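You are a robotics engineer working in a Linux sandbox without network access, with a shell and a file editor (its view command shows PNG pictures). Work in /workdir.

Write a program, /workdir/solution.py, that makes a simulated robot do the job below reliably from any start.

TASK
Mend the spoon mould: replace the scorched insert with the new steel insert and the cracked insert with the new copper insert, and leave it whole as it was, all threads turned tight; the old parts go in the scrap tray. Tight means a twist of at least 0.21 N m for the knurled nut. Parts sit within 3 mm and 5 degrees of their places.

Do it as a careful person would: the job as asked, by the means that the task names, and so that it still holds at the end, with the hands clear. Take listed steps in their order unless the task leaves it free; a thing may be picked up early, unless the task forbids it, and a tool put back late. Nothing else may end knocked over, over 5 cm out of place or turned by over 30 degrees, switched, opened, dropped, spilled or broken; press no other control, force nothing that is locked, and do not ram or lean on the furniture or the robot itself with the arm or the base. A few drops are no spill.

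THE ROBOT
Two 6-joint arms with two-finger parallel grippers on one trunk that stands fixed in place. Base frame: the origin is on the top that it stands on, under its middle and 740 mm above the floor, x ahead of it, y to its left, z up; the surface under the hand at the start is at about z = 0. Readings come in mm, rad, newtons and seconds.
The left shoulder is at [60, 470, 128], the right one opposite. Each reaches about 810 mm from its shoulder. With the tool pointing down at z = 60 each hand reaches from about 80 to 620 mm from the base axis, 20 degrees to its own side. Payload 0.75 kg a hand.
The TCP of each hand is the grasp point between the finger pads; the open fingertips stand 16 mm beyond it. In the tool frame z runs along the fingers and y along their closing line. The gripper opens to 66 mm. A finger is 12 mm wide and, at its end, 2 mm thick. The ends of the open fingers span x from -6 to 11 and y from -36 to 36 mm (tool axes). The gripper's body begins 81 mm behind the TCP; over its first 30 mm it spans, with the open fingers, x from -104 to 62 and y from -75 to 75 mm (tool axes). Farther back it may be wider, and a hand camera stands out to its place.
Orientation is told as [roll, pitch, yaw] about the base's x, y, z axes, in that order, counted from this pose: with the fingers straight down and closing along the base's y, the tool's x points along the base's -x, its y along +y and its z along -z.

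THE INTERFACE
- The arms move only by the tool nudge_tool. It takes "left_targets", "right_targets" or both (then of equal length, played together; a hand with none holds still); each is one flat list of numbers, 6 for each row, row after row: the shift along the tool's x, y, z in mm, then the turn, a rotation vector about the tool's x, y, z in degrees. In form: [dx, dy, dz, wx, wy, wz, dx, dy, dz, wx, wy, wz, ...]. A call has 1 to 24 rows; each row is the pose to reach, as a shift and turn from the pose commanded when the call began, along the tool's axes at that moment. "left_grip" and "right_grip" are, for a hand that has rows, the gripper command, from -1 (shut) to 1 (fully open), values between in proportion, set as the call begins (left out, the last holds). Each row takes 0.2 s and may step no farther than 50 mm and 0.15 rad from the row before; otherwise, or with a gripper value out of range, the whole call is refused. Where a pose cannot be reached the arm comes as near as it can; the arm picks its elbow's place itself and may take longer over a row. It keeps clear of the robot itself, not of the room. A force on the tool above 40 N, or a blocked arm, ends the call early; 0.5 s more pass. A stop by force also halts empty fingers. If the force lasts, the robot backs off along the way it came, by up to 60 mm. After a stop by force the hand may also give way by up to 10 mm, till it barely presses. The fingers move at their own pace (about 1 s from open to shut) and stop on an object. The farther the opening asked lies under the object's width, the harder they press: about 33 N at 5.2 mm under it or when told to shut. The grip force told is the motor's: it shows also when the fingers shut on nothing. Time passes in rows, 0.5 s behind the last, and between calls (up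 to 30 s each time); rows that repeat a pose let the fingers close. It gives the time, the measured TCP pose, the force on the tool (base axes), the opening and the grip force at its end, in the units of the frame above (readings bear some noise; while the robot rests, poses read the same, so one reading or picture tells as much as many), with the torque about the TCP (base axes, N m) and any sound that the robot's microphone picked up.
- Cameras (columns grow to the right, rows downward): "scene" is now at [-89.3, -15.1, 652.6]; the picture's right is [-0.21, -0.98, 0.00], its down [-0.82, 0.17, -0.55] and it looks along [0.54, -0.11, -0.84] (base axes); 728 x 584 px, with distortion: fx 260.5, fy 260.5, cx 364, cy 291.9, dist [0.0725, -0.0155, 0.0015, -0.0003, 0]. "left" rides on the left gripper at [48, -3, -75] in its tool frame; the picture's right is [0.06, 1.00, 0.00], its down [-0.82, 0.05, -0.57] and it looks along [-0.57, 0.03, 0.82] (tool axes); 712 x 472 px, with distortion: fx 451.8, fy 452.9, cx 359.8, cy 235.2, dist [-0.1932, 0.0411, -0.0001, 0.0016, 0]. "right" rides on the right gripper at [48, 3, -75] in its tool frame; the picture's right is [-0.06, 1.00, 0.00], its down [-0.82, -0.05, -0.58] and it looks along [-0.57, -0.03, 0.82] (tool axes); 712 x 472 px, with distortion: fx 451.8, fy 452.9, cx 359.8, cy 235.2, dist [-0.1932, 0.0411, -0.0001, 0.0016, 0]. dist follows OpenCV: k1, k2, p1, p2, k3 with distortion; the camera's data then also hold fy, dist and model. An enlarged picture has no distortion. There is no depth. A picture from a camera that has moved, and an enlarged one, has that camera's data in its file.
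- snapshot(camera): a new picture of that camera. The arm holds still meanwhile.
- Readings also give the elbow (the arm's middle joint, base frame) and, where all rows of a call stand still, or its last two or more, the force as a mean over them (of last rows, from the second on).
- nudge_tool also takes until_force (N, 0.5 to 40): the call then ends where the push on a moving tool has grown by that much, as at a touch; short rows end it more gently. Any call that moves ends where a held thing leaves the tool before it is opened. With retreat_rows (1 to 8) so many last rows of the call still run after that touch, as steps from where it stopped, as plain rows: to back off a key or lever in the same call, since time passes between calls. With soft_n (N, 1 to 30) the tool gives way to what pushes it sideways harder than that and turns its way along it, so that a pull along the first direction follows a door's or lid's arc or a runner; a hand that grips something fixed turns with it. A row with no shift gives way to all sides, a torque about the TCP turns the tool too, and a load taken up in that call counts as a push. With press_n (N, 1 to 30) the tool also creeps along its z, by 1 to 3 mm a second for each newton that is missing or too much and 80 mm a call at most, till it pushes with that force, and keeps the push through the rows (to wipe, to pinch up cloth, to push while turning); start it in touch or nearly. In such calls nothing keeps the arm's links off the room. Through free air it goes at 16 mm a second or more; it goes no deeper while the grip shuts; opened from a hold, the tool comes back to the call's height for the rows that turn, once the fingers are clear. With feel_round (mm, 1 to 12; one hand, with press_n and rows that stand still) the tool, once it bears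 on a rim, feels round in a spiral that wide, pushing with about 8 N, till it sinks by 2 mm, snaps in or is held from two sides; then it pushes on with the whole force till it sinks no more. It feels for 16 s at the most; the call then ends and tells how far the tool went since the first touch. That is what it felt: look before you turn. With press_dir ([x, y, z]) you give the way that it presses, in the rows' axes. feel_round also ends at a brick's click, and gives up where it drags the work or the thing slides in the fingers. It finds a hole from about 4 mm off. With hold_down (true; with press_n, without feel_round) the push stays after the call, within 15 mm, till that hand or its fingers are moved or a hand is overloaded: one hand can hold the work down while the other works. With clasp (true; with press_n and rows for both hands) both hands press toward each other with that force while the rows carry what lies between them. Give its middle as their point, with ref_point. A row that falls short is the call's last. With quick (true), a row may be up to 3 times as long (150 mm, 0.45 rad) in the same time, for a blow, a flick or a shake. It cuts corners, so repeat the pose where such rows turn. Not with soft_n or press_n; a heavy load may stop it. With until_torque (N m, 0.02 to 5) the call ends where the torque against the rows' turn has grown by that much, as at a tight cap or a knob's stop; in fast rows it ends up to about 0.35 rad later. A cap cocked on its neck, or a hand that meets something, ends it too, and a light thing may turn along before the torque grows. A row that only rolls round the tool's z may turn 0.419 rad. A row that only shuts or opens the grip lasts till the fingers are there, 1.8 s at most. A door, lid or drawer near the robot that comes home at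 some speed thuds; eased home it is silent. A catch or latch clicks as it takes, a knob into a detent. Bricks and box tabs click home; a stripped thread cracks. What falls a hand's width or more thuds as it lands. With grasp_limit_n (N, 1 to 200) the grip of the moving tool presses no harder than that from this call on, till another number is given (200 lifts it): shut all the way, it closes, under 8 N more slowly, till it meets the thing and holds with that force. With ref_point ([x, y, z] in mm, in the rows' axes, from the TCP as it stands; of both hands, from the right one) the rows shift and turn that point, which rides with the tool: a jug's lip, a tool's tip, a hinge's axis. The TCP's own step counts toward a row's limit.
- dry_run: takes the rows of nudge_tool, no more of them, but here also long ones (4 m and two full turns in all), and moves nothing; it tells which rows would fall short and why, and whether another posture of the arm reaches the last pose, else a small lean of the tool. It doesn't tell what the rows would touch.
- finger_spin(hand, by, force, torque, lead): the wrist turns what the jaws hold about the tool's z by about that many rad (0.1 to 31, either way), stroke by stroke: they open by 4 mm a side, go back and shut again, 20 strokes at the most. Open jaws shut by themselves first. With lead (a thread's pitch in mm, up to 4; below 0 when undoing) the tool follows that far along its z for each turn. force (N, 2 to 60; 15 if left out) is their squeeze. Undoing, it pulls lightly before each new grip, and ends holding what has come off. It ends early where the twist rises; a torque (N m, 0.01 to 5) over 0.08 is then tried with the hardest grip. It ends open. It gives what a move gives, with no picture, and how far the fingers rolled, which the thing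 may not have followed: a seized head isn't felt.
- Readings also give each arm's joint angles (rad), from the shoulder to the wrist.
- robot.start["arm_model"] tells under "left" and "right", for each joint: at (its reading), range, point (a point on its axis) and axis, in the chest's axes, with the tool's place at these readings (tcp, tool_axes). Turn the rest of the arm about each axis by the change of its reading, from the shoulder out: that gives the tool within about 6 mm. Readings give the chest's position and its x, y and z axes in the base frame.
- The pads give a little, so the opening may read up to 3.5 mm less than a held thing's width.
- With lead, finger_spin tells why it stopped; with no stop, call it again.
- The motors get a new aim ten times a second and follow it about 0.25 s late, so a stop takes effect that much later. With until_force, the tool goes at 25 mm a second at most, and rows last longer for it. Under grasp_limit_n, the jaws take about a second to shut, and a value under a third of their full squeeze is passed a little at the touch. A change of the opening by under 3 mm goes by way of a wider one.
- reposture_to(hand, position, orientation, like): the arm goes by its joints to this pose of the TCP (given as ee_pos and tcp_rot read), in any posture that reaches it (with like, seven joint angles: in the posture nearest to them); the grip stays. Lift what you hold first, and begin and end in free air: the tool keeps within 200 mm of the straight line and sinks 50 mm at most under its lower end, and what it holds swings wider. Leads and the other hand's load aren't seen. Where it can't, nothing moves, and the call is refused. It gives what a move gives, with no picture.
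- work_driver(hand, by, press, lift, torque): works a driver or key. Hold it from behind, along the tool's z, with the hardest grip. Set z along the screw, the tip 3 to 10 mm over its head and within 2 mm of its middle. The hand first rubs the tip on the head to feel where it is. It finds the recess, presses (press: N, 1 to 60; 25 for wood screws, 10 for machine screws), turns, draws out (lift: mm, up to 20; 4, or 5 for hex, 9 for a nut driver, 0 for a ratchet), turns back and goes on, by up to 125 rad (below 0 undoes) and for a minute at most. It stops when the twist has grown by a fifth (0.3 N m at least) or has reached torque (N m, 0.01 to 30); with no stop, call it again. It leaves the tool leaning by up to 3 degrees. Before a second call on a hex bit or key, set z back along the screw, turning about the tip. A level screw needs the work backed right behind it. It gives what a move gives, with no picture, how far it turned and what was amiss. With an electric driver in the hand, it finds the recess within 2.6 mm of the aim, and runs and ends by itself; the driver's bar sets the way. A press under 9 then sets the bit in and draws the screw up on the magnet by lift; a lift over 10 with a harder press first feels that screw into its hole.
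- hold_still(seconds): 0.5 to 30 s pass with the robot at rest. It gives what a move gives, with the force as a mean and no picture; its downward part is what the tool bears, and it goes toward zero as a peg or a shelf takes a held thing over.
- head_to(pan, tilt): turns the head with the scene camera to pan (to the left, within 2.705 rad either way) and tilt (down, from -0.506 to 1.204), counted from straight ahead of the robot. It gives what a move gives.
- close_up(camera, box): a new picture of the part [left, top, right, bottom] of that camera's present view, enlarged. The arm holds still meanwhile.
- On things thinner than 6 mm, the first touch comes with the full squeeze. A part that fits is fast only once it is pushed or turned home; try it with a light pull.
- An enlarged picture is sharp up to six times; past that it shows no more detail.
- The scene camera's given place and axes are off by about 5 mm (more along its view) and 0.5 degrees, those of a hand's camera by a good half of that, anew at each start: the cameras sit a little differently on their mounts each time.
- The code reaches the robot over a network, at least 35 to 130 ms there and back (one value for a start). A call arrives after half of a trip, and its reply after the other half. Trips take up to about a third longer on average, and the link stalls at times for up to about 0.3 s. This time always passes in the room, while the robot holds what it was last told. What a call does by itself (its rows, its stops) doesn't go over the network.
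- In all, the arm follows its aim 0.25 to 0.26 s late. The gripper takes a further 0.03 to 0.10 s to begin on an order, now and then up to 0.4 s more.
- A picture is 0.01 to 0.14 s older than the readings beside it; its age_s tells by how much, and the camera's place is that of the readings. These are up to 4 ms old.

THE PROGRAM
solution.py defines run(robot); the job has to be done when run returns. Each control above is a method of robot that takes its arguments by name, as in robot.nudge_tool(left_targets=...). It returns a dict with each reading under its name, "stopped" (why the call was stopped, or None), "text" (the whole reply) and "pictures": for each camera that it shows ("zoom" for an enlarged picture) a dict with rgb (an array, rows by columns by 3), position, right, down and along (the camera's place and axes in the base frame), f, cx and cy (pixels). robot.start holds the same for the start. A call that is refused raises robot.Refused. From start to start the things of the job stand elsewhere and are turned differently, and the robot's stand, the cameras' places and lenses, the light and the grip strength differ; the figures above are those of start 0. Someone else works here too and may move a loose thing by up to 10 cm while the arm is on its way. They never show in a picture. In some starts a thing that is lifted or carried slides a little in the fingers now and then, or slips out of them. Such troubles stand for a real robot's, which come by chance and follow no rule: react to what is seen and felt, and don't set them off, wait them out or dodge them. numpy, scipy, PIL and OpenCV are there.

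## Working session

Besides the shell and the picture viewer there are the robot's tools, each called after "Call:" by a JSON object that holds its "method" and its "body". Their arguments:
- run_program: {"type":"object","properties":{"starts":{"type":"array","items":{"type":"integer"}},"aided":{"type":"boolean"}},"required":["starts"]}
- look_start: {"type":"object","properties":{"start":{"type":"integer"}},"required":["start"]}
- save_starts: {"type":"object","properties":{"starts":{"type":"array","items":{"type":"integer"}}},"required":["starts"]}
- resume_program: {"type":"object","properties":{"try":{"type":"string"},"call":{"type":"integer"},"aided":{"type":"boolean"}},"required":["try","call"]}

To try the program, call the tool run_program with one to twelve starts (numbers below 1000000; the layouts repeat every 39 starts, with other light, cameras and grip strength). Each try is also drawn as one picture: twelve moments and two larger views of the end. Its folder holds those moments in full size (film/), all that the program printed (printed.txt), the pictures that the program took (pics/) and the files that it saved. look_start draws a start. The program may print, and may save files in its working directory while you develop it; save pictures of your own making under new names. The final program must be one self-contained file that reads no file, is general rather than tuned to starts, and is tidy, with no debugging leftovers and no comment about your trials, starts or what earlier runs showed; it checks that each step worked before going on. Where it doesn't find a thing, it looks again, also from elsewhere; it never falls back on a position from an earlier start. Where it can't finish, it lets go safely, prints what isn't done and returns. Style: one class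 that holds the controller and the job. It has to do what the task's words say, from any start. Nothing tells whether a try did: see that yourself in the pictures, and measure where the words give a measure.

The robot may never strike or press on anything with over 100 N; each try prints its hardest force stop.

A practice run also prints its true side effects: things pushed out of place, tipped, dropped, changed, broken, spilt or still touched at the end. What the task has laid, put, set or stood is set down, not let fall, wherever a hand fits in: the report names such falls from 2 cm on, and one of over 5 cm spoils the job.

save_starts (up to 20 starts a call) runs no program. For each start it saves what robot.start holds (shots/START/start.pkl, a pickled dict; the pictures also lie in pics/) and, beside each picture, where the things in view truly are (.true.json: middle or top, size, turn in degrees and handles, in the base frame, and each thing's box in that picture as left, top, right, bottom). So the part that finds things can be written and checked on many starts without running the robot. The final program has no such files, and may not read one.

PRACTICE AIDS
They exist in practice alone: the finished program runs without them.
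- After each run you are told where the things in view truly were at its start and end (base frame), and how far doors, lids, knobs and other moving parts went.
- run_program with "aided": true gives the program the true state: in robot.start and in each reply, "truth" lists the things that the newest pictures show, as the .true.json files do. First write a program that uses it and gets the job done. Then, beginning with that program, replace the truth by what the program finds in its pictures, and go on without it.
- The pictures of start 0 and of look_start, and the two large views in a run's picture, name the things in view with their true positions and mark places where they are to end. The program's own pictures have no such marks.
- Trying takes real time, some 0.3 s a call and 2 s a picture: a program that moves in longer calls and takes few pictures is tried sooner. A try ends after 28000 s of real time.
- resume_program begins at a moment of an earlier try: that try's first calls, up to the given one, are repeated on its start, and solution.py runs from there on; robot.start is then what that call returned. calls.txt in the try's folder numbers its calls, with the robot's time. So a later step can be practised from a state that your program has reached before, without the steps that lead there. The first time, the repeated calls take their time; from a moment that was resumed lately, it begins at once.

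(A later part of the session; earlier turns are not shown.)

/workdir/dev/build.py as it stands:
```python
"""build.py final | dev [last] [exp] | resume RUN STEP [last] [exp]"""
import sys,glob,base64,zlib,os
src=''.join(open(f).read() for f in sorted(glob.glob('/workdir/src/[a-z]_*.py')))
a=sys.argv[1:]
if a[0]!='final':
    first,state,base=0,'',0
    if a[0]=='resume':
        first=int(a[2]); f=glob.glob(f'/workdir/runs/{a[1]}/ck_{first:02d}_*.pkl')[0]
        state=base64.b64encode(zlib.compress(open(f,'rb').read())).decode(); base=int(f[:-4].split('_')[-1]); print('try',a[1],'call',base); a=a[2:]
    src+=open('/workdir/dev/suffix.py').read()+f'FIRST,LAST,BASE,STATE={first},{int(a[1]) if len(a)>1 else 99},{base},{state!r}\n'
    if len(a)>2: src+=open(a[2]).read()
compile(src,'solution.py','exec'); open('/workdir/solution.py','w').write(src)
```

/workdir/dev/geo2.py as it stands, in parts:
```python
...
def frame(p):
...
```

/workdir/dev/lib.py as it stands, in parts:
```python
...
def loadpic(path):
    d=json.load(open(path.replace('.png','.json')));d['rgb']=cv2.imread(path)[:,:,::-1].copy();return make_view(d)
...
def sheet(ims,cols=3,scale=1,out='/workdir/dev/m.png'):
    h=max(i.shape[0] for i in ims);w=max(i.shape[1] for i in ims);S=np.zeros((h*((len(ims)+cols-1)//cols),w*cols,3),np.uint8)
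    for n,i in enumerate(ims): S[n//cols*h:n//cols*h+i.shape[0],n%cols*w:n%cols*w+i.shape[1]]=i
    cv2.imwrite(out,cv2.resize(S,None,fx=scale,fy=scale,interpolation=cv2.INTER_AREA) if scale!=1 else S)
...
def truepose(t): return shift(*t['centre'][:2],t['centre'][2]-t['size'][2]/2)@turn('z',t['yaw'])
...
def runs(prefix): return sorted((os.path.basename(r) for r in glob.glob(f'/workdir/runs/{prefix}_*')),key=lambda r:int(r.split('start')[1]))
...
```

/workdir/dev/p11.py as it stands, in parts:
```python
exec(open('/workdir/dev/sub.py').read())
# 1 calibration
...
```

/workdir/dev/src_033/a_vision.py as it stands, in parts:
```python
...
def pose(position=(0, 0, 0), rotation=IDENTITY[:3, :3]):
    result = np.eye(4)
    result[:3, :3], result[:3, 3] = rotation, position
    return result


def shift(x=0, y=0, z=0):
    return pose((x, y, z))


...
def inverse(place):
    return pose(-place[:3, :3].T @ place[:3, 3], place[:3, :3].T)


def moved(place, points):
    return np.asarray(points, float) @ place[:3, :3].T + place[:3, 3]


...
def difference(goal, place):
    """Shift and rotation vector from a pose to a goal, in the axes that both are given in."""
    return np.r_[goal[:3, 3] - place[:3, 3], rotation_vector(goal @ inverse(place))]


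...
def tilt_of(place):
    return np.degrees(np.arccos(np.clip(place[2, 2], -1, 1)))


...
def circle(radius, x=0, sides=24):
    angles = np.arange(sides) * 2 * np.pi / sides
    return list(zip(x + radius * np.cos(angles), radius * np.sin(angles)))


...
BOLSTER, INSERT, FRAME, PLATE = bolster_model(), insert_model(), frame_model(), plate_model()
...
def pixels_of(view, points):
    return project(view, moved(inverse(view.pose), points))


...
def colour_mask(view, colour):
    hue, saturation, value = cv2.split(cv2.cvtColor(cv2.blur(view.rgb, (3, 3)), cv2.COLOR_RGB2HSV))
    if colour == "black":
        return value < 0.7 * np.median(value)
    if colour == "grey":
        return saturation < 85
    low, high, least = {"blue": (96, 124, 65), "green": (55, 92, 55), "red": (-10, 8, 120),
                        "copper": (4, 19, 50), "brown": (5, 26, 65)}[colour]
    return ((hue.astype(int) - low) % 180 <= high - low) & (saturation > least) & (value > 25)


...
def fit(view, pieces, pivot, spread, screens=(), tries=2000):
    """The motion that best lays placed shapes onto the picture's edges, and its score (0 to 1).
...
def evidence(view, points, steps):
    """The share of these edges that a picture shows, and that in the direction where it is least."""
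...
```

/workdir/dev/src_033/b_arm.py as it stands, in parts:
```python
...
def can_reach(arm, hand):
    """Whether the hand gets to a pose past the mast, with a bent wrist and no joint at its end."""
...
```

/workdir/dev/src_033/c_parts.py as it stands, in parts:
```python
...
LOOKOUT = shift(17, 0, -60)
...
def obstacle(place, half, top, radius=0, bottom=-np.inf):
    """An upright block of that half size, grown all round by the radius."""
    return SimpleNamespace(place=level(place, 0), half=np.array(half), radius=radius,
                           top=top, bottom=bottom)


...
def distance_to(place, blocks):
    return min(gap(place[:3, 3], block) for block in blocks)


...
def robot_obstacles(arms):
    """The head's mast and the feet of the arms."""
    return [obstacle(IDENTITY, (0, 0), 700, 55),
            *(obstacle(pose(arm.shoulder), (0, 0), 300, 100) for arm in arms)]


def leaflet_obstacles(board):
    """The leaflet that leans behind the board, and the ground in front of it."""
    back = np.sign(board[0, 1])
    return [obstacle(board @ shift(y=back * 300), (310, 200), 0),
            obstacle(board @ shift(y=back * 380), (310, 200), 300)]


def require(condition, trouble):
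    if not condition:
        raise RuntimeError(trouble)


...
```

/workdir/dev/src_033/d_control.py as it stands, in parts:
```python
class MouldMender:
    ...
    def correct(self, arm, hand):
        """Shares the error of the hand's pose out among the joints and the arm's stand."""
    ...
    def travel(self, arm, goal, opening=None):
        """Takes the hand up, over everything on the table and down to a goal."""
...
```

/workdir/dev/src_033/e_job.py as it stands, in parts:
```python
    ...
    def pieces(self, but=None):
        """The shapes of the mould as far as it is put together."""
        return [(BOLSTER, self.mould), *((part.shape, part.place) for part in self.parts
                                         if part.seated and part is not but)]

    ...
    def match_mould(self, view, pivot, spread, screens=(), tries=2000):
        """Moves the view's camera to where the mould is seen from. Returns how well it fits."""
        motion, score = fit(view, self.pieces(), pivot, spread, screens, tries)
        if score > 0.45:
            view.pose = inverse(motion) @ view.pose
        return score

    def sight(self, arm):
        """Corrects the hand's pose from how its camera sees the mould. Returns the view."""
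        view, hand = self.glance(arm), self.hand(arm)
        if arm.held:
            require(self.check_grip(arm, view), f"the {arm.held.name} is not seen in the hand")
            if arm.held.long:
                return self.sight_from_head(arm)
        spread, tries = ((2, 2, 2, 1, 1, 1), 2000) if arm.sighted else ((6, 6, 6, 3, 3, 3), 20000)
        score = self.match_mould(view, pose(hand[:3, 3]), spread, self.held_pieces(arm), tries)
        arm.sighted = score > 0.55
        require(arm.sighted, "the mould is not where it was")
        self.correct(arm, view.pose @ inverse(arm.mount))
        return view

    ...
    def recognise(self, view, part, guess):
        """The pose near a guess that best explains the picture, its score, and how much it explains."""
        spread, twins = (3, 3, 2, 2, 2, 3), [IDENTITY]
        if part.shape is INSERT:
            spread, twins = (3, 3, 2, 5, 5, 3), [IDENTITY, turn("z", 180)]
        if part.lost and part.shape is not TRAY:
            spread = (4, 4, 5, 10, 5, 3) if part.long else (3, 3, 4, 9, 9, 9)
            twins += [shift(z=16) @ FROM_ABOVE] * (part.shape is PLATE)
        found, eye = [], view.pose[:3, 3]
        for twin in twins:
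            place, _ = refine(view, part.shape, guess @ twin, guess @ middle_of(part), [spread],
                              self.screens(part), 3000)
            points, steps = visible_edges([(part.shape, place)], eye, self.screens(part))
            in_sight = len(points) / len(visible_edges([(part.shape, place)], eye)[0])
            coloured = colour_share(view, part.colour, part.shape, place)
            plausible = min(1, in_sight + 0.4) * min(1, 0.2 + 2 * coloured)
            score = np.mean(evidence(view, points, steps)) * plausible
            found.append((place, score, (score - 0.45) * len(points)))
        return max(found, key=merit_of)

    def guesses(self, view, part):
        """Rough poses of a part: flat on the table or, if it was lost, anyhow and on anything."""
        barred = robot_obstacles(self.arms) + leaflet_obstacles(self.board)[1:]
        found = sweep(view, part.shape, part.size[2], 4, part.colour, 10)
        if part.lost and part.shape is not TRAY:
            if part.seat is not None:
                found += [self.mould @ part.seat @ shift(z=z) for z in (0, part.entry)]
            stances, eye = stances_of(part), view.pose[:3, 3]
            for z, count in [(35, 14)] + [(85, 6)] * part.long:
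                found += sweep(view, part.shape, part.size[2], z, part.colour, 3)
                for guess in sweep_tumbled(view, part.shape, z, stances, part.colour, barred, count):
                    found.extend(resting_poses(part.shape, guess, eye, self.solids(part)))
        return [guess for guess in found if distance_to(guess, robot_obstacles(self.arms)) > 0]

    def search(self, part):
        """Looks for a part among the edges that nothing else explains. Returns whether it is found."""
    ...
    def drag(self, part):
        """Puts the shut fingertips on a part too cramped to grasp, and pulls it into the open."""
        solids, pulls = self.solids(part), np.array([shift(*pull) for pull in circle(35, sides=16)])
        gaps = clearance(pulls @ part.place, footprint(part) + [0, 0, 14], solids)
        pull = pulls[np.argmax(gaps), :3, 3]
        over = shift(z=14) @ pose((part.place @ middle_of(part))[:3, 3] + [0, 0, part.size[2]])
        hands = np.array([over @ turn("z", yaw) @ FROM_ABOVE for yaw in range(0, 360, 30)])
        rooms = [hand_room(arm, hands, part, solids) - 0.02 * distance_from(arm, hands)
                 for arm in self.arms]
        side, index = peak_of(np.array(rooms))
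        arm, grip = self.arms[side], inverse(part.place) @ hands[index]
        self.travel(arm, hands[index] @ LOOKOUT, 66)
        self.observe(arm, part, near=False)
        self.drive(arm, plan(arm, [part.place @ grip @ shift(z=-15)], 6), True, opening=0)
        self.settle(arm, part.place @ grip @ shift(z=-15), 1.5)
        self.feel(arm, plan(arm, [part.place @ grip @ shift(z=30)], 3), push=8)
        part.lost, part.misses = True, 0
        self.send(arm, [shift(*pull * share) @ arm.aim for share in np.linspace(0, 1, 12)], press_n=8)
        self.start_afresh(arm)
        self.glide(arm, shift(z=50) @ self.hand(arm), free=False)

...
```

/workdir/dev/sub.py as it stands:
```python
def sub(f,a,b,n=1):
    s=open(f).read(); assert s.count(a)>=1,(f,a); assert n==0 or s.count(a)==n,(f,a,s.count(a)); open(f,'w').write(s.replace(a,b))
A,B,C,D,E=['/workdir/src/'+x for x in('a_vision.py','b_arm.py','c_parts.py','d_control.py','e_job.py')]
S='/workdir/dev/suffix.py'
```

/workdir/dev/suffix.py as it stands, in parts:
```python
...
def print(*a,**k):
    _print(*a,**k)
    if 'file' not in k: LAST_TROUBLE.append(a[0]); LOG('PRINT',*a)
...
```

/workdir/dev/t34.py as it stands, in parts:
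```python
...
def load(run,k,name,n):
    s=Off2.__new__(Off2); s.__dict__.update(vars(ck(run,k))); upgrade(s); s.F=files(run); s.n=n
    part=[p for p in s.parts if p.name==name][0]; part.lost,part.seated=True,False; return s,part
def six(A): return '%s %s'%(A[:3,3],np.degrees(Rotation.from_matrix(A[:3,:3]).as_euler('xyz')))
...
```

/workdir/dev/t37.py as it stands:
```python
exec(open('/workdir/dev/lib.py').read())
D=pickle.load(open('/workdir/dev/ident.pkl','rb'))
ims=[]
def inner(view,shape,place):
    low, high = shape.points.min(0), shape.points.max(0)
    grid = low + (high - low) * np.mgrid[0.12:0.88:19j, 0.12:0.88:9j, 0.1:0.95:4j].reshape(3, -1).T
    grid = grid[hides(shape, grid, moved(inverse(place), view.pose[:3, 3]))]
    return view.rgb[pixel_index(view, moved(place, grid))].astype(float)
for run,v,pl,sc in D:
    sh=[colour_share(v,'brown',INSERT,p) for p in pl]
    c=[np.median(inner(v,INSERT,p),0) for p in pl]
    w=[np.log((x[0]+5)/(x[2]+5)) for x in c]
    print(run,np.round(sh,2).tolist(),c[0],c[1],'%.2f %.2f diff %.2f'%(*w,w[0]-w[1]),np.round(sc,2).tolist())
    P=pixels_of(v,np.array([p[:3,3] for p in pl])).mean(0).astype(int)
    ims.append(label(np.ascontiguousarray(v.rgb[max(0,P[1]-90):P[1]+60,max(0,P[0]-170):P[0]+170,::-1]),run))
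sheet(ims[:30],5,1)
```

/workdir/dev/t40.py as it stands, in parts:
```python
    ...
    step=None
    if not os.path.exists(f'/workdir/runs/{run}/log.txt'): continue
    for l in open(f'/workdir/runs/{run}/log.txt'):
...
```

```bash
cd /workdir; grep -a -B5 "hand has met something" runs/03[23]*/log.txt | grep -av "RECOVER\|recognise" | sed 's/runs\///; s/\/log.txt//' | cut -c1-200 | head -90
```

```text
032_start122- 392   625 p94  TAKE scorched insert right makeshift 42 lean 25 air 1.1 tilt 152 [20.6  0.  -5.4] [  0. -10.   0.]
032_start122- 393   652 p94  travel right [ 154.4 -178.4   99.3] miss [-0.4  0.6  0.3]
032_start122- 394   652 p95  observe scorched insert 0.86 [   5.6 -114.7   20.9] [-160.8   -1.7   -5.1] TRUE [   4.3 -111.8   -8. ] yaw -4 tilt 162
032_start122- 396   655 p96  observe scorched insert 0.74 [   4.9 -113.8   20.7] [-161.1   -1.2   -4.5] TRUE [   4.3 -111.8   -8. ] yaw -4 tilt 162
032_start122- 397   656 p96  settle 1 [ 3.6 -0.2 -6.3] -> [-0.2  1.   0.6] [ 0.2 -0.1  0. ] sag [ -0.2 -12.6  -5.4  -2.2  -2.4   5.1]
032_start122: 398   657 p96 PRINT While scrapping the scorched insert: the right hand has met something.
--
032_start124- 497   891 p130  TAKE retainer frame right proper tilt 4 [-3.   0.  19.5] [ 180.    0.    0.]
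032_start124- 498   959 p130  travel right [156.1 -28.8  98.6] miss [ 0.3 -0.3  0.2]
032_start124- 499   959 p131  observe retainer frame 0.57 [-73.6 -97.6  -0.3] [ 4.  -1.7  6.1] TRUE [-77.2 -97.7  -6. ] yaw 7 tilt 175
032_start124- 501   962 p132  observe retainer frame 0.55 [-76.3 -96.6  -2.4] [ 3.7 -0.6  6.2] TRUE [-77.2 -97.7  -6. ] yaw 7 tilt 175
032_start124- 502   963 p132  settle 1 [ 1.8  0.9 -5.2] -> [-0.2  1.3  0.3] [ 0.2  0.1  0.2] sag [  0.6 -21.3  -7.5  -1.8   2.    1.5]
032_start124: 503   965 p132 PRINT While taking off the retainer frame: the right hand has met something.
--
032_start124- 589  1119 p166  TAKE retainer frame right proper tilt 0 [-3.   0.  19.5] [ 180.    0.    0.]
032_start124- 590  1152 p166  travel right [ 177.4    3.1   84.8] miss [-0.1  0.5  0.5]
032_start124- 591  1152 p167  observe retainer frame 0.64 [-110.   -88.8   -6.3] [-0.4 -0.2  1. ] TRUE [-110.7  -89.3   -6. ] yaw 1 tilt 180
032_start124- 593  1154 p168  observe retainer frame 0.63 [-110.5  -88.4   -6.1] [ 0.  -0.1  1. ] TRUE [-110.7  -89.3   -6. ] yaw 1 tilt 180
032_start124- 593  1154 p168  settle 0 [-0.2  0.9 -3.1] -> [-0.2  0.9 -3.1] [ 0.5 -0.3 -0.1] sag [  0.6 -22.2  -6.1  -0.6  -0.3   3.1]
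032_start124: 603  1165 p168 PRINT While taking off the retainer frame: the right hand has met something.
--
032_start124- 616  1175 p177  TAKE retainer frame right proper tilt 0 [-3.   0.  19.5] [ 180.    0.    0.]
032_start124- 617  1184 p177  travel right [ 179.6    1.9   85.4] miss [-1.6  2.2  4.5]
032_start124- 618  1184 p178  observe retainer frame 0.61 [-109.3  -88.8   -6.2] [-0.5 -0.4  1. ] TRUE [-110.5  -90.3   -6. ] yaw 1 tilt 180
032_start124- 620  1186 p179  observe retainer frame 0.61 [-110.1  -88.3   -5.9] [ 0.2 -0.   1.1] TRUE [-110.5  -90.3   -6. ] yaw 1 tilt 180
032_start124- 620  1186 p179  settle 0 [ 0.3  0.9 -0.3] -> [ 0.3  0.9 -0.3] [ 0.5 -0.8  0. ] sag [ -0.5 -20.9  -8.8   0.2  -0.1  -0.3]
032_start124: 626  1193 p179 PRINT While taking off the retainer frame: the right hand has met something.
--
032_start124- 639  1203 p188  TAKE retainer frame right proper tilt 0 [-3.   0.  19.5] [ 180.    0.    0.]
032_start124- 640  1212 p188  travel right [ 179.6    1.7   85.7] miss [-2.5  1.1  4.5]
032_start124- 641  1212 p189  observe retainer frame 0.60 [-109.6  -89.    -6.3] [-0.5 -0.1  1.1] TRUE [-110.5  -90.3   -6. ] yaw 1 tilt 180
032_start124- 643  1214 p190  observe retainer frame 0.64 [-110.2  -88.6   -6.2] [-0.  -0.1  1. ] TRUE [-110.5  -90.3   -6. ] yaw 1 tilt 180
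032_start124- 643  1214 p190  settle 0 [ 0.4  0.1 -3.3] -> [ 0.4  0.1 -3.3] [ 0.1 -0.3 -0. ] sag [  0.1 -21.7  -6.   -0.4  -0.1  -0.3]
032_start124: 649  1221 p190 PRINT While taking off the retainer frame: the right hand has met something.
--
032_start124- 662  1231 p199  TAKE retainer frame right proper tilt 0 [-3.   0.  19.5] [ 180.    0.    0.]
032_start124- 663  1240 p199  travel right [ 179.7    2.    85.3] miss [-1.  -0.6  2.6]
032_start124- 664  1240 p200  observe retainer frame 0.63 [-109.5  -89.1   -6.8] [-0.3 -0.2  1.1] TRUE [-110.5  -90.3   -6. ] yaw 1 tilt 180
032_start124- 666  1242 p201  observe retainer frame 0.63 [-109.8  -88.5   -6.2] [ 0.2 -0.   1.1] TRUE [-110.5  -90.3   -6. ] yaw 1 tilt 180
032_start124- 666  1242 p201  settle 0 [ 0.2  0.9 -2.8] -> [ 0.2  0.9 -2.8] [ 0.1 -0.6 -0. ] sag [  0.5 -19.9  -9.3   0.7   0.6   0.9]
032_start124: 672  1249 p201 PRINT While taking off the retainer frame: the right hand has met something.
--
032_start124- 685  1259 p210  TAKE retainer frame right proper tilt 0 [-3.   0.  19.5] [ 180.    0.    0.]
032_start124- 686  1268 p210  travel right [ 179.5    1.8   85.3] miss [-1.4  2.   4.7]
032_start124- 687  1268 p211  observe retainer frame 0.62 [-109.   -88.9   -6.5] [-0.3 -0.3  1.1] TRUE [-110.5  -90.3   -6. ] yaw 1 tilt 180
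032_start124- 689  1270 p212  observe retainer frame 0.61 [-109.5  -88.7   -5.8] [ 0.3 -0.1  1.1] TRUE [-110.5  -90.3   -6. ] yaw 1 tilt 180
032_start124- 689  1270 p212  settle 0 [-0.1 -0.5 -3.8] -> [-0.1 -0.5 -3.8] [ 0.  -0.3 -0. ] sag [  0.4 -21.5  -6.4   1.9  -1.1  -3.2]
032_start124: 693  1275 p212 PRINT While taking off the retainer frame: the right hand has met something.
--
032_start124- 706  1285 p221  TAKE retainer frame right proper tilt 0 [-3.   0.  19.5] [ 180.    0.    0.]
032_start124- 707  1294 p221  travel right [ 179.4    1.9   85.7] miss [-0.9 -0.3  3.2]
032_start124- 708  1294 p222  observe retainer frame 0.63 [-109.1  -88.9   -6.3] [-0.3 -0.2  1. ] TRUE [-110.5  -90.3   -6. ] yaw 1 tilt 180
032_start124- 710  1297 p223  observe retainer frame 0.64 [-109.2  -88.6   -5.9] [ 0.2 -0.   1.1] TRUE [-110.5  -90.3   -6. ] yaw 1 tilt 180
032_start124- 711  1298 p223  settle 1 [-0.9 -0.9 -4. ] -> [ 0.8 -1.   1.2] [ 0.6 -0.5 -0.1] sag [  0.2 -23.8  -2.1   2.   -0.9   1.6]
032_start124: 714  1302 p223 PRINT While taking off the retainer frame: the right hand has met something.
--
032_start126- 126   208 p34  sight right ['0.85'] fix [-0.8 -0.2 -1. ] [-0.1 -0.4 -0.1]
032_start126- 126   208 p34  observe right nut 0.90 [102.   -0.1  61.2] [ 0.1  0.   0. ] TRUE [101.6  -0.4  61. ] yaw 0 tilt 0
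032_start126- 128   210 p35  sight right ['0.84'] fix [ 0.  -0.7  0. ] [-0.   0.  -0.1]
032_start126- 128   210 p35  observe right nut 0.88 [ 102.     0.    61.2] [ 0.2  0.   0. ] TRUE [101.6  -0.4  61. ] yaw 0 tilt 0
032_start126- 129   212 p35  settle 1 [ 1.   1.4 -3.7] -> [-0.1 -0.7  1. ] [ 0.4 -0.2 -0. ] sag [ -0.8 -12.7  -6.4   0.7   0.6  -0.6]
032_start126: 130   213 p35 PRINT While taking off the right nut: the right hand has met something.
--
032_start126- 142   228 p42  sight right ['0.86'] fix [ 0.1  0.7  0.5] [ 0.   0.1  0.1]
032_start126- 142   228 p42  observe right nut 0.91 [102.   -0.1  61.3] [ 0.   0.1  0. ] TRUE [101.6  -0.4  61. ] yaw 0 tilt 0
032_start126- 144   230 p43  sight right ['0.84'] fix [-0.  -1.1 -0.6] [ 0.  -0.  -0.2]
032_start126- 144   230 p43  observe right nut 0.87 [ 101.9    0.    61.1] [ 0.2  0.1  0. ] TRUE [101.6  -0.4  61. ] yaw 0 tilt 0
032_start126- 145   232 p43  settle 1 [-0.2  1.2 -4.9] -> [ 0.2  0.2  0.2] [ 0.5 -0.5  0. ] sag [ -0.2 -12.1  -6.5  -0.   -2.    2.2]
032_start126: 146   233 p43 PRINT While taking off the right nut: the right hand has met something.
--
032_start126- 158   247 p50  sight right ['0.84'] fix [-0.   0.8  0.1] [ 0.  -0.   0.1]
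032_start126- 158   247 p50  observe right nut 0.90 [102.   -0.   61.1] [ 0.   0.1  0. ] TRUE [102.6  -0.2  61. ] yaw 0 tilt 0
032_start126- 160   250 p51  sight right ['0.85'] fix [-0.2 -0.9 -0.2] [-0.  0. -0.]
032_start126- 160   250 p51  observe right nut 0.89 [ 102.     0.1   61.1] [ 0.2  0.1  0. ] TRUE [102.6  -0.2  61. ] yaw 0 tilt 0
032_start126- 161   252 p51  settle 1 [ 0.5  0.6 -5.7] -> [-0.2 -0.5 -0.5] [ 0.2 -0.3 -0.1] sag [ -0.4 -10.4  -5.8   0.2  -0.4   3.4]
032_start126: 162   253 p51 PRINT While taking off the right nut: the right hand has met something.
--
032_start126- 174   269 p58  sight right ['0.86'] fix [ 0.1  1.   0.6] [-0.  -0.1  0.1]
032_start126- 174   269 p58  observe right nut 0.89 [102.   -0.   61.1] [ 0.   0.1  0. ] TRUE [102.6  -0.2  61. ] yaw 0 tilt 0
032_start126- 176   272 p59  sight right ['0.84'] fix [-0.3 -1.  -0.6] [-0.1  0.1 -0.1]
032_start126- 176   272 p59  observe right nut 0.88 [ 102.     0.1   61.1] [ 0.2  0.1  0. ] TRUE [102.6  -0.2  61. ] yaw 0 tilt 0
032_start126- 177   273 p59  settle 1 [ 0.6  0.9 -4.3] -> [ 0.6  0.4  0.4] [ 0.3 -0.5  0.1] sag [  0.5 -12.1  -6.3  -1.4  -1.9   0.5]
032_start126: 178   275 p59 PRINT While taking off the right nut: the right hand has met something.
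--
032_start126- 190   289 p66  sight right ['0.85'] fix [ 0.2  0.9  0.5] [ 0.1 -0.1  0.1]
032_start126- 190   289 p66  observe right nut 0.92 [ 102.1    0.    61.1] [ 0.   0.1  0. ] TRUE [102.6  -0.2  61. ] yaw 0 tilt 0
032_start126- 192   292 p67  sight right ['0.84'] fix [-0.1 -1.1 -0.5] [ 0. -0.  0.]
032_start126- 192   292 p67  observe right nut 0.89 [ 102.1    0.1   61. ] [ 0.2  0.1  0. ] TRUE [102.6  -0.2  61. ] yaw 0 tilt 0
032_start126- 194   295 p67  settle 2 [ 0.6  0.6 -5. ] -> [-1.4 -0.3  1.9] [ 0.2 -0.3  0. ] sag [ -0.5 -15.2  -7.6  -0.7  -0.4   1.6]
032_start126: 195   296 p67 PRINT While taking off the right nut: the right hand has met something.
```

```bash
cd /workdir; grep -a -n "right nut\|DROP\|PRINT\|MOVED retainer" runs/033_start117/log.txt | awk -F: '$1>280' | cut -c1-170 | head -40; python - <<'EOF'
exec(open('/workdir/dev/lib.py').read())
import re
ims=[]
for run in runs('033')[:4]:
    v=loadpic(f'/workdir/runs/{run}/pics/000_scene.png')
    img=cv2.resize(v.rgb[:,:,::-1],None,fx=1,fy=1)
    for x in (-100,-50,0,600,700):
        for u,w in pixels_of(v,np.array([(x,y,0) for y in range(-700,700,25)])):
            cv2.circle(img,(int(u),int(w)),1,(255,0,255),-1)
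    ims.append(img)
sheet(ims,2,1)
EOF
```

```text
332: 509   720 p114 DROP retainer frame [ 10.5 -83.8 105.4] [ 0.1 -0.2 -3.2] over 11 of 21
334: 512   723 p114 PRINT While fitting the retainer frame: dropped on purpose.
345: 528   731 p126   recognise right nut 126 0.00 -0 [122.4 -87.7   0.4] [  0.9   0.4 -84.7]
346: 530   731 p128   recognise right nut 128 0.61 24 [-30.  271.8  -1.1] [  -2.     6.7 -127.5]
347: 531   731 p129   recognise right nut 129 0.58 21 [-28.7 268.5   2.1] [   9.5  -13.6 -128.9]
348: 538   731 p136   recognise right nut 136 0.66 34 [-29.3 270.1   4.5] [-2.9 11.9 79.8]
349: 539   731 p137   recognise right nut 137 0.55 16 [-36.5 240.   30.4] [  11.    15.   117.7]
350: 541   731 p139   recognise right nut 139 0.59 23 [-28.9 267.3   3.4] [-2.9 16.8 79.6]
351: 541   731 p139  SEARCH right nut True pics 13 cpu 33 [-27.2 274.   -3.6] [   2.9  -16.8 -100.4] t17 TRUE [123.  -86.3  -1. ] yaw -53 tilt 4
361: 560   816 p149 PRINT While fitting the retainer frame: the right hand has met something.
367: 569   825 p154   recognise right nut 154 0.56 19 [-28.2 273.2  -3.2] [   2.4  -16.6 -100.3]
488: 796  1074 p209 ===== 14 fitting the right nut real 2202
489: 796  1074 p209  DRAG right nut [-28.  273.5  -3.6] [   2.9  -16.8 -100.3] TRUE [-102.4   -1.    68. ] yaw -156 tilt 0
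490: 799  1089 p209 PRINT While fitting the right nut: the right hand has met something.
491: 799  1089 p209 RECOVER ['While fitting the right nut: the right hand has met something.']
495: 808  1100 p213   recognise right nut 213 0.04 -69 [-26.9 278.   -1.5] [   0.4  -18.9 -100.6]
496: 812  1100 p217   recognise right nut 217 0.91 69 [126.  -85.5  -3.2] [   0.6   -0.  -104.1]
497: 813  1100 p218   recognise right nut 218 0.91 69 [126.7 -85.4  -4.4] [ 0.4 -0.6 11.7]
498: 814  1100 p219   recognise right nut 219 0.91 69 [126.  -86.1  -3.1] [-0.3 -0.3 49.7]
499: 815  1100 p220   recognise right nut 220 0.92 71 [125.8 -86.2  -2.7] [ -0.1   0.4 168.8]
500: 815  1100 p220  SEARCH right nut True pics 7 cpu 12 [124.4 -87.5   0.3] [  0.1  -0.4 -11.2] t0 TRUE [124.  -86.5   0. ] yaw -53 tilt 0
503: 817  1100 p222  TAKE right nut right proper tilt 0 [  0.   0.  19.] [ 180.    0.    0.]
506: 819  1118 p223  observe right nut 0.84 [121.2 -87.9   1.8] [  0.    0.3 -71.2] TRUE [124.  -86.5   0. ] yaw -53 tilt 0
507: 821  1120 p224  observe right nut 0.78 [122.  -87.4   1.3] [  0.7   0.2 -71.2] TRUE [124.  -86.5   0. ] yaw -53 tilt 0
526: 850  1147 p230  observe right nut 0.90 [ 102.1    0.5   69. ] [-0.1  0.1 -0. ] TRUE [ 101.4    1.1   68. ] yaw 19 tilt 0
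556: 897  1240 p233 ===== 16 running the right nut down real 2438
559: 900  1248 p234  observe right nut 0.92 [ 102.1    0.4   69.2] [-0.1  0.1 -0. ] TRUE [ 101.4    1.1   68. ] yaw 19 tilt 0
561: 902  1250 p235  observe right nut 0.88 [ 102.     0.5   68.9] [-0.1  0.2 -0. ] TRUE [ 101.4    1.1   68. ] yaw 19 tilt 0
584: 939  1335 p236  observe right nut 0.91 [ 102.1    0.4   62.1] [-0.1  0.1 -0. ] TRUE [ 102.4    1.    61. ] yaw 174 tilt 0
585: 939  1335 p236 ===== 17 turning the right nut snug real 2579
588: 941  1336 p237  observe right nut 0.91 [ 102.1    0.4   62.2] [-0.1  0.1 -0. ] TRUE [ 102.4    1.    61. ] yaw 174 tilt 0
590: 943  1338 p238  observe right nut 0.89 [ 102.1    0.5   62. ] [-0.2  0.1 -0. ] TRUE [ 102.4    1.    61. ] yaw 174 tilt 0
601: 961  1362 p239  observe right nut 0.93 [ 102.     0.4   61.7] [-0.1  0.1 -0. ] TRUE [ 102.4    1.    61. ] yaw -8 tilt 0
621:1014  1426 p242 ===== 19 tightening the right nut real 2706
624:1017  1435 p243  observe right nut 0.93 [ 102.     0.4   61.7] [-0.1  0.1 -0. ] TRUE [ 101.4    1.1   61. ] yaw -8 tilt 0
626:1019  1437 p244  observe right nut 0.87 [ 102.     0.4   61.5] [-0.1  0.1 -0. ] TRUE [ 101.4    1.1   61. ] yaw -8 tilt 0
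637:1037  1458 p245  observe right nut 0.90 [ 102.2    0.4   61.8] [-0.1  0.1 -0. ] TRUE [ 101.4    1.1   61. ] yaw -12 tilt 0
645:1043  1463 p250 PRINT The mould is mended.
646:1043  1463 p250 PRINT calls 1043 clock 1462.9 real 2753
```

View /workdir/dev/m.png

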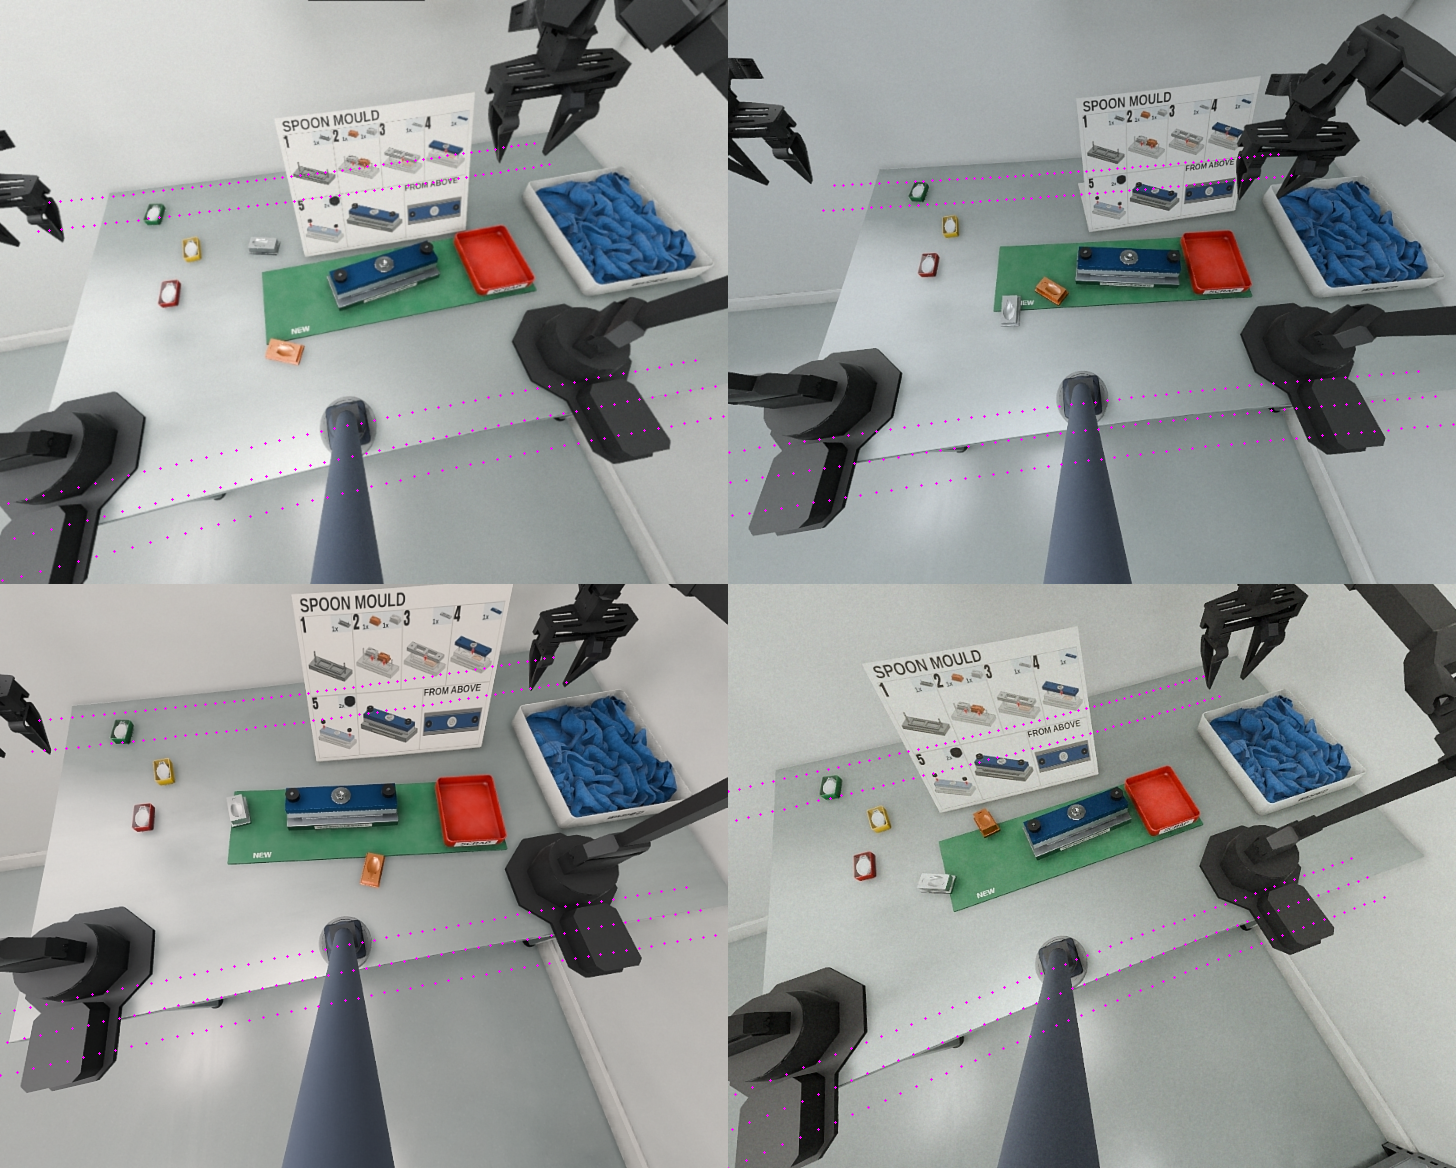

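```bash
cd /workdir; cat > dev/p12.py <<'EOF'
exec(open('/workdir/dev/sub.py').read())
sub(A,'"brown": (5, 26, 65)','"brown": (5, 26, 100)')
sub(C,'''def require(condition, trouble):''','''def out_of_bounds(board):
    """Where what looks like a part is more likely printed on the leaflet, or lies under the table."""
    return [leaflet_obstacles(board)[1], obstacle(shift(x=-340), (300, 900), 0)]


def require(condition, trouble):''')
sub(E,'''        motion, score = fit(view, self.pieces(), pivot, spread, screens, tries)
        if score > 0.45:
            view.pose = inverse(motion) @ view.pose
        return score
''','''        motion, score = fit(view, self.pieces(), pivot, spread, screens, tries)
        view.pose = inverse(motion) @ view.pose
        return score
''')
sub(E,'''        """Corrects the hand's pose from how its camera sees the mould. Returns the view."""
''','''        """Corrects the hand's pose from how its camera sees the mould. Returns the view.

        Shiny parts show faint edges, so a poorer fit will do where it bears out the hand's pose.
        """
''')
sub(E,'''        arm.sighted = score > 0.55
        require(arm.sighted, "the mould is not where it was")
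        self.correct(arm, view.pose @ inverse(arm.mount))
''','''        seen = view.pose @ inverse(arm.mount)
        slight = np.linalg.norm(difference(seen, hand) * [1, 1, 1, 100, 100, 100]) < 4
        arm.sighted = score > (0.38 if slight else 0.5)
        require(arm.sighted, "the mould is not where it was")
        self.correct(arm, seen)
''')
sub(E,'''        """The pose near a guess that best explains the picture, its score, and how much it explains."""
''','''        """The pose near a guess that best explains the picture, its score, and its merit.

        The merit grows with how much it explains, and counts double where the part was last seen.
        """
''')
sub(E,'''            plausible = min(1, in_sight + 0.4) * min(1, 0.2 + 2 * coloured)
            score = np.mean(evidence(view, points, steps)) * plausible
            found.append((place, score, (score - 0.45) * len(points)))
''','''            astray = distance_to(place, out_of_bounds(self.board)) < 0
            plausible = min(1, in_sight + 0.4) * min(1, 0.2 + 2 * coloured) * (1 - 0.25 * astray)
            score = np.mean(evidence(view, points, steps)) * plausible
            familiar = part.place is not None and np.linalg.norm((place - part.place)[:3, 3]) < 40
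            found.append((place, score, (score - 0.45) * len(points) * (1 + familiar)))
''')
sub(E,'''        barred = robot_obstacles(self.arms) + leaflet_obstacles(self.board)[1:]
''','''        barred = robot_obstacles(self.arms) + out_of_bounds(self.board)
''')
sub(E,'''        arm, grip = self.arms[side], inverse(part.place) @ hands[index]
        self.travel(arm, hands[index] @ LOOKOUT, 66)
''','''        arm, grip = self.arms[side], inverse(part.place) @ hands[index]
        part.misses += 1
        require(can_reach(arm, hands[index]) and distance_to(part.place, out_of_bounds(self.board)) > 0,
                f"the {part.name} is out of reach")
        self.travel(arm, hands[index] @ LOOKOUT, 66)
''')
EOF
python dev/p12.py; cat dev/t34.py dev/t35.py dev/ck.py; python - <<'EOF'
exec(open('/workdir/dev/lib.py').read())
for f in sorted(glob.glob('/workdir/shots/*/pics/000_scene.true.json'),key=lambda f:int(f.split('/')[3]))[:20]:
    T=json.load(open(f)); T=T if isinstance(T,list) else T.get('things',T)
    d={t['name']:t for t in T}
    if 'centre' not in d.get('mould leaflet',{}): print(list(d)); continue
    b=[k for k in d if 'board' in k or 'mat' in k]
    if not b: print(list(d)); break
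    B=truepose(d[b[0]]); 
    print(f.split('/')[3],*['%s %s'%(k[:6],moved(inverse(B),d[k]['centre'])[:2].round()) for k in d if 'leaflet' in k or k in('steel insert','copper insert')],d['mould leaflet']['size'],d['mould leaflet']['yaw']-d[b[0]]['yaw'])
EOF
```

```text
exec(open('/workdir/dev/t18.py').read().split("if __name__=='__main__' and sys.argv[0].endswith('t18.py')")[0])
class Off2(MouldMender):
    def views(s,near=None): yield s.scan(0,0),True
    def scan(s,centre,reach):
        v=loadpic(s.F[s.n-1]); v.pose=s.head_fix@v.pose; return find_edges(v)
def load(run,k,name,n):
    s=Off2.__new__(Off2); s.__dict__.update(vars(ck(run,k))); upgrade(s); s.F=files(run); s.n=n
    part=[p for p in s.parts if p.name==name][0]; part.lost,part.seated=True,False; return s,part
def six(A): return '%s %s'%(A[:3,3],np.degrees(Rotation.from_matrix(A[:3,:3]).as_euler('xyz')))
CASES=[('032_start121',11,'retainer frame',151),('032_start121',11,'retainer frame',178),('032_start117',11,'retainer frame',117),('032_start124',5,'retainer frame',79),('032_start124',5,'retainer frame',163),('032_start122',7,'scorched insert',None)]
if sys.argv[0].endswith('t34.py'):
  for run,k,name,n in CASES[int(sys.argv[1])::2]:
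    if n is None: n=int([l for l in open(f'/workdir/runs/{run}/log.txt') if 'SEARCH '+name in l][1].split()[2][1:])-3
    s,part=load(run,k,name,n); t=time.time(); ok=s.search(part); print(run,n,ok,'%.0fs'%(time.time()-t),six(inverse(s.mould)@part.place),'seated',part.seated,flush=True)
    if not part.seated:
        part.place=at_rest(part,s.solids(part))
        for part.misses in (0,1,2):
            t=time.time(); g=s.proper_grasp(part) or s.makeshift_grasp(part)
            print('   misses',part.misses,g and (g[0].side,six(g[1]),g[2:],'air %.1f'%way_in((part.place@g[1])[None],(*g,part.width)[2],s.solids(part))[0]),'%.0fs'%(time.time()-t),flush=True)
        part.misses=0
        for o in s.loose(part):
            d=gap(moved(part.place,part.shape.points),outline_of(o)).min()
            if d<15: g=s.proper_grasp(o) or s.makeshift_grasp(o); print('   neighbour',o.name,'%.0f'%d,g and (g[0].side,six(g[1]),g[2:]))
exec(open('/workdir/dev/t18.py').read().split("if __name__=='__main__' and sys.argv[0].endswith('t18.py')")[0])
C=[c for p in sys.argv[1].split(',') for c in cases(p) if re.search(sys.argv[3],c.name)]
for c in C[int(sys.argv[2])::2]:
    s,part=off(c); t0=time.time(); part.lost=True; part.seated=False
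    ok=s.search(part); t1=time.time()
    print(c.run,c.k,c.name[:7],c.t['tilt'],'%.0fs'%(t1-t0),ok,s.used,verdict(c,part,part.place) if ok else '',flush=True)
exec(open('/workdir/dev/lib.py').read())
import io
SH=dict(BOLSTER=BOLSTER,INSERT=INSERT,FRAME=FRAME,PLATE=PLATE,NUT=NUT,TRAY=TRAY,FINGERS=FINGERS,BOARD=BOARD,GRIPPER=GRIPPER)
class U(pickle.Unpickler):
    def persistent_load(s,k): return SH[k]
def ck(run,k): return SimpleNamespace(**U(open(glob.glob(f'/workdir/runs/{run}/ck_{k:02d}_*.pkl')[0],'rb')).load())
0 steel  [-298.  171.] copper [-272. -121.] mould  [ 11. 211.] [420.0, 193.0, 265.0] -1.0
1 steel  [-266. -101.] copper [-171.  -55.] mould  [128. 250.] [420.0, 193.0, 265.0] 7.0
2 steel  [ -96. -143.] copper [-338.   60.] mould  [105. 268.] [420.0, 193.0, 265.0] 0.0
3 steel  [  16. -112.] copper [-300.  -11.] mould  [ 87. 240.] [420.0, 193.0, 265.0] 1.0
4 steel  [-291.   33.] copper [   7. -130.] mould  [ 91. 281.] [420.0, 193.0, 265.0] 3.0
['mould bolster', 'steel insert', 'copper insert', 'retainer frame', 'sprue plate', 'knurled nut', 'mould scrap', 'scrap tray', 'red spoon case', 'yellow spoon case', 'blue t-shirt', 'green spoon case', 'laundry basket']
6 steel  [-194.   -5.] copper [-289.   46.] mould  [108. 245.] [420.0, 193.0, 265.0] 7.0
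['mould bolster', 'steel insert', 'copper insert', 'retainer frame', 'sprue plate', 'knurled nut', 'mould scrap', 'red spoon case', 'yellow spoon case', 'scrap tray', 'blue t-shirt', 'laundry basket', 'green spoon case', 'service board']
8 steel  [-332.   -9.] copper [ -57. -144.] mould  [ 18. 248.] [420.0, 193.0, 265.0] 0.0
9 steel  [-305. -107.] copper [-309.   96.] mould  [ 34. 236.] [420.0, 193.0, 265.0] 5.0
10 steel  [-77. -97.] copper [-212.   -2.] mould  [-128.  231.] [420.0, 193.0, 265.0] 5.0
['mould bolster', 'steel insert', 'copper insert', 'retainer frame', 'sprue plate', 'knurled nut', 'mould scrap', 'red spoon case', 'yellow spoon case', 'green spoon case', 'scrap tray', 'mould leaflet', 'blue t-shirt', 'laundry basket']
```

```bash
cd /workdir; cat > dev/p13.py <<'EOF'
exec(open('/workdir/dev/sub.py').read())
sub(E,'''            astray = distance_to(place, out_of_bounds(self.board)) < 0
''','''            flat_insert = part.shape is INSERT and tilt_of(place) < 10
            astray = not flat_insert and distance_to(place, out_of_bounds(self.board)) < 0
''')
EOF
python dev/p13.py; cat > dev/t42.py <<'EOF'
exec(open('/workdir/dev/t34.py').read().split("if sys.argv[0].endswith('t34.py')")[0])
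def rel(s,x,y,z,r,p,yaw): return s.mould@pose((x,y,z),Rotation.from_euler('xyz',[r,p,yaw],degrees=True).as_matrix())
# two lost at once
s,part=load('033_start124',7,'scorched insert',115); part.place=rel(s,32.9,68,24.1,177.4,-.8,-.8); s.copper.lost=True; s.copper.place=rel(s,-106.6,50.8,103,0,0,-170)
print(s.search(part),six(inverse(s.mould)@part.place)); print(s.search(s.copper),six(inverse(s.mould)@s.copper.place))
# printed nut
for n in (127,132,133,134,135):
    s,part=load('033_start117',11,'right nut',n); s.frame.lost=True
    print(os.path.basename(s.F[n-1]),s.search(part),six(inverse(s.mould)@part.place))
EOF
(python dev/t42.py 2>&1 | tail; python dev/t37.py | awk '{print $2,$3}' | sort | uniq -c) & python dev/t35.py 027 0 . 2>&1 | tail -30; wait; awk 'length>105' src/*
```

```text
True [33.1 67.6 23.3] [179.8  -0.9  -0.8]
True [-113.2   76.6   43.9] [124.2   0.4  12.2]
577_zoom.png False [122.5 -87.1   0.4] [  0.9   0.4 -84.8]
582_zoom.png False [122.5 -87.1   0.4] [  0.9   0.4 -84.8]
583_zoom.png False [122.5 -87.1   0.4] [  0.9   0.4 -84.8]
584_zoom.png False [122.5 -87.1   0.4] [  0.9   0.4 -84.8]
585_zoom.png False [122.5 -87.1   0.4] [  0.9   0.4 -84.8]
      2 [0.99, 0.0]
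     49 [1.0, 0.0]
027_start1 30 scorche 18 18s True 0 OK  d[-1  1  2] t 18
027_start1 32 steel i 11 24s True 0 OK  d[0 1 0] t 10
027_start1 34 retaine 176 32s True 0 OK  d[-3  2  6] t  4
027_start1 36 sprue p 0 35s True 0 bad d[-1  1 -6] t179
027_start3 30 scorche 105 19s True 0 OK  d[ 2  7 -1] t104
027_start3 32 steel i 5 28s True 0 OK  d[2 7 0] t  6
027_start3 34 retaine 13 36s True 0 OK  d[2 7 0] t 12
027_start4 30 scorche 7 12s True 0 bad d[-12  -9   8] t  7
027_start4 32 steel i 180 26s True 0 OK  d[-7 -9  1] t179
027_start4 34 retaine 57 39s True 0 OK  d[-8 -9  1] t 57
027_start7 30 scorche 105 21s True 0 OK  d[5 6 0] t105
027_start7 32 copper  6 20s True 0 OK  d[ 8  4 -6] t  5
027_start7 34 sprue p 0 25s True 0 OK  d[ 9  6 -1] t  0
027_start10 30 scorche 121 11s True 0 OK  d[-3 13 -1] t121
027_start10 32 steel i 19 21s True 0 OK  d[-4 13 -1] t 20
027_start10 34 sprue p 6 36s True 0 OK  d[-4 13 -1] t  6
027_start18 31 cracked 22 21s True 0 OK  d[-2 -1 -4] t 22
027_start18 33 copper  6 14s True 0 OK  d[-5  1  0] t  5
```

```bash
cd /workdir; python dev/build.py final; cp -r src dev/src_034; cat > dev/lint.py <<'EOF'
import ast,builtins,re,collections
src=open('/workdir/solution.py').read(); T=ast.parse(src)
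loads=collections.Counter(n.id for n in ast.walk(T) if isinstance(n,ast.Name) and isinstance(n.ctx,ast.Load))
attrs=collections.Counter(n.attr for n in ast.walk(T) if isinstance(n,ast.Attribute) and isinstance(n.ctx,ast.Load))
top=set()
for n in T.body:
    if isinstance(n,(ast.FunctionDef,ast.ClassDef)): top.add(n.name)
    elif isinstance(n,ast.Assign): top|={x.id for t in n.targets for x in ast.walk(t) if isinstance(x,ast.Name)}
    elif isinstance(n,(ast.Import,ast.ImportFrom)): top|={a.asname or a.name for a in n.names}
print('unused top',[t for t in top if not loads[t]])
C=[n for n in T.body if isinstance(n,ast.ClassDef)][0]
meth={f.name for f in C.body if isinstance(f,ast.FunctionDef)}
print('unused methods',[m for m in meth if not attrs[m]])
selfset={n.attr for n in ast.walk(C) if isinstance(n,ast.Attribute) and isinstance(n.ctx,ast.Store)}
print('unknown self',{n.attr for n in ast.walk(C) if isinstance(n,ast.Attribute) and isinstance(n.value,ast.Name) and n.value.id=='self' and n.attr not in meth|selfset})
for f in [n for n in T.body if isinstance(n,ast.FunctionDef)]+[f for f in C.body if isinstance(f,ast.FunctionDef)]:
    st={n.id for n in ast.walk(f) if isinstance(n,ast.Name) and not isinstance(n.ctx,ast.Load)}|{a.arg for n in ast.walk(f) if isinstance(n,ast.arguments) for a in n.args+n.kwonlyargs+[x for x in (n.vararg,n.kwarg) if x]}|{n.name for n in ast.walk(f) if isinstance(n,(ast.FunctionDef,ast.ExceptHandler)) and n is not f and n.name}
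    ld={n.id for n in ast.walk(f) if isinstance(n,ast.Name) and isinstance(n.ctx,ast.Load)}
    if ld-st-top-set(dir(builtins)): print(f.name,'undefined',ld-st-top-set(dir(builtins)))
    if st-ld-{'_','self'}: print(f.name,'unused',st-ld-{'_','self'})
kw={k.arg for n in ast.walk(T) if isinstance(n,ast.Call) and getattr(n.func,'id','')=='SimpleNamespace' for k in n.keywords if k.arg}
print('unused fields',[k for k in kw|selfset if not attrs[k]])
print(len(src.splitlines()),'lines', re.findall(r'open\(|truth|print\(',src))
EOF
python dev/lint.py
```

```text
unused top []
unused methods ['__init__']
unknown self set()
unused fields []
2066 lines ['print(', 'print(', 'print(', 'print(', 'print(', 'print(', 'print(', 'print(', 'print(', 'print(']
```

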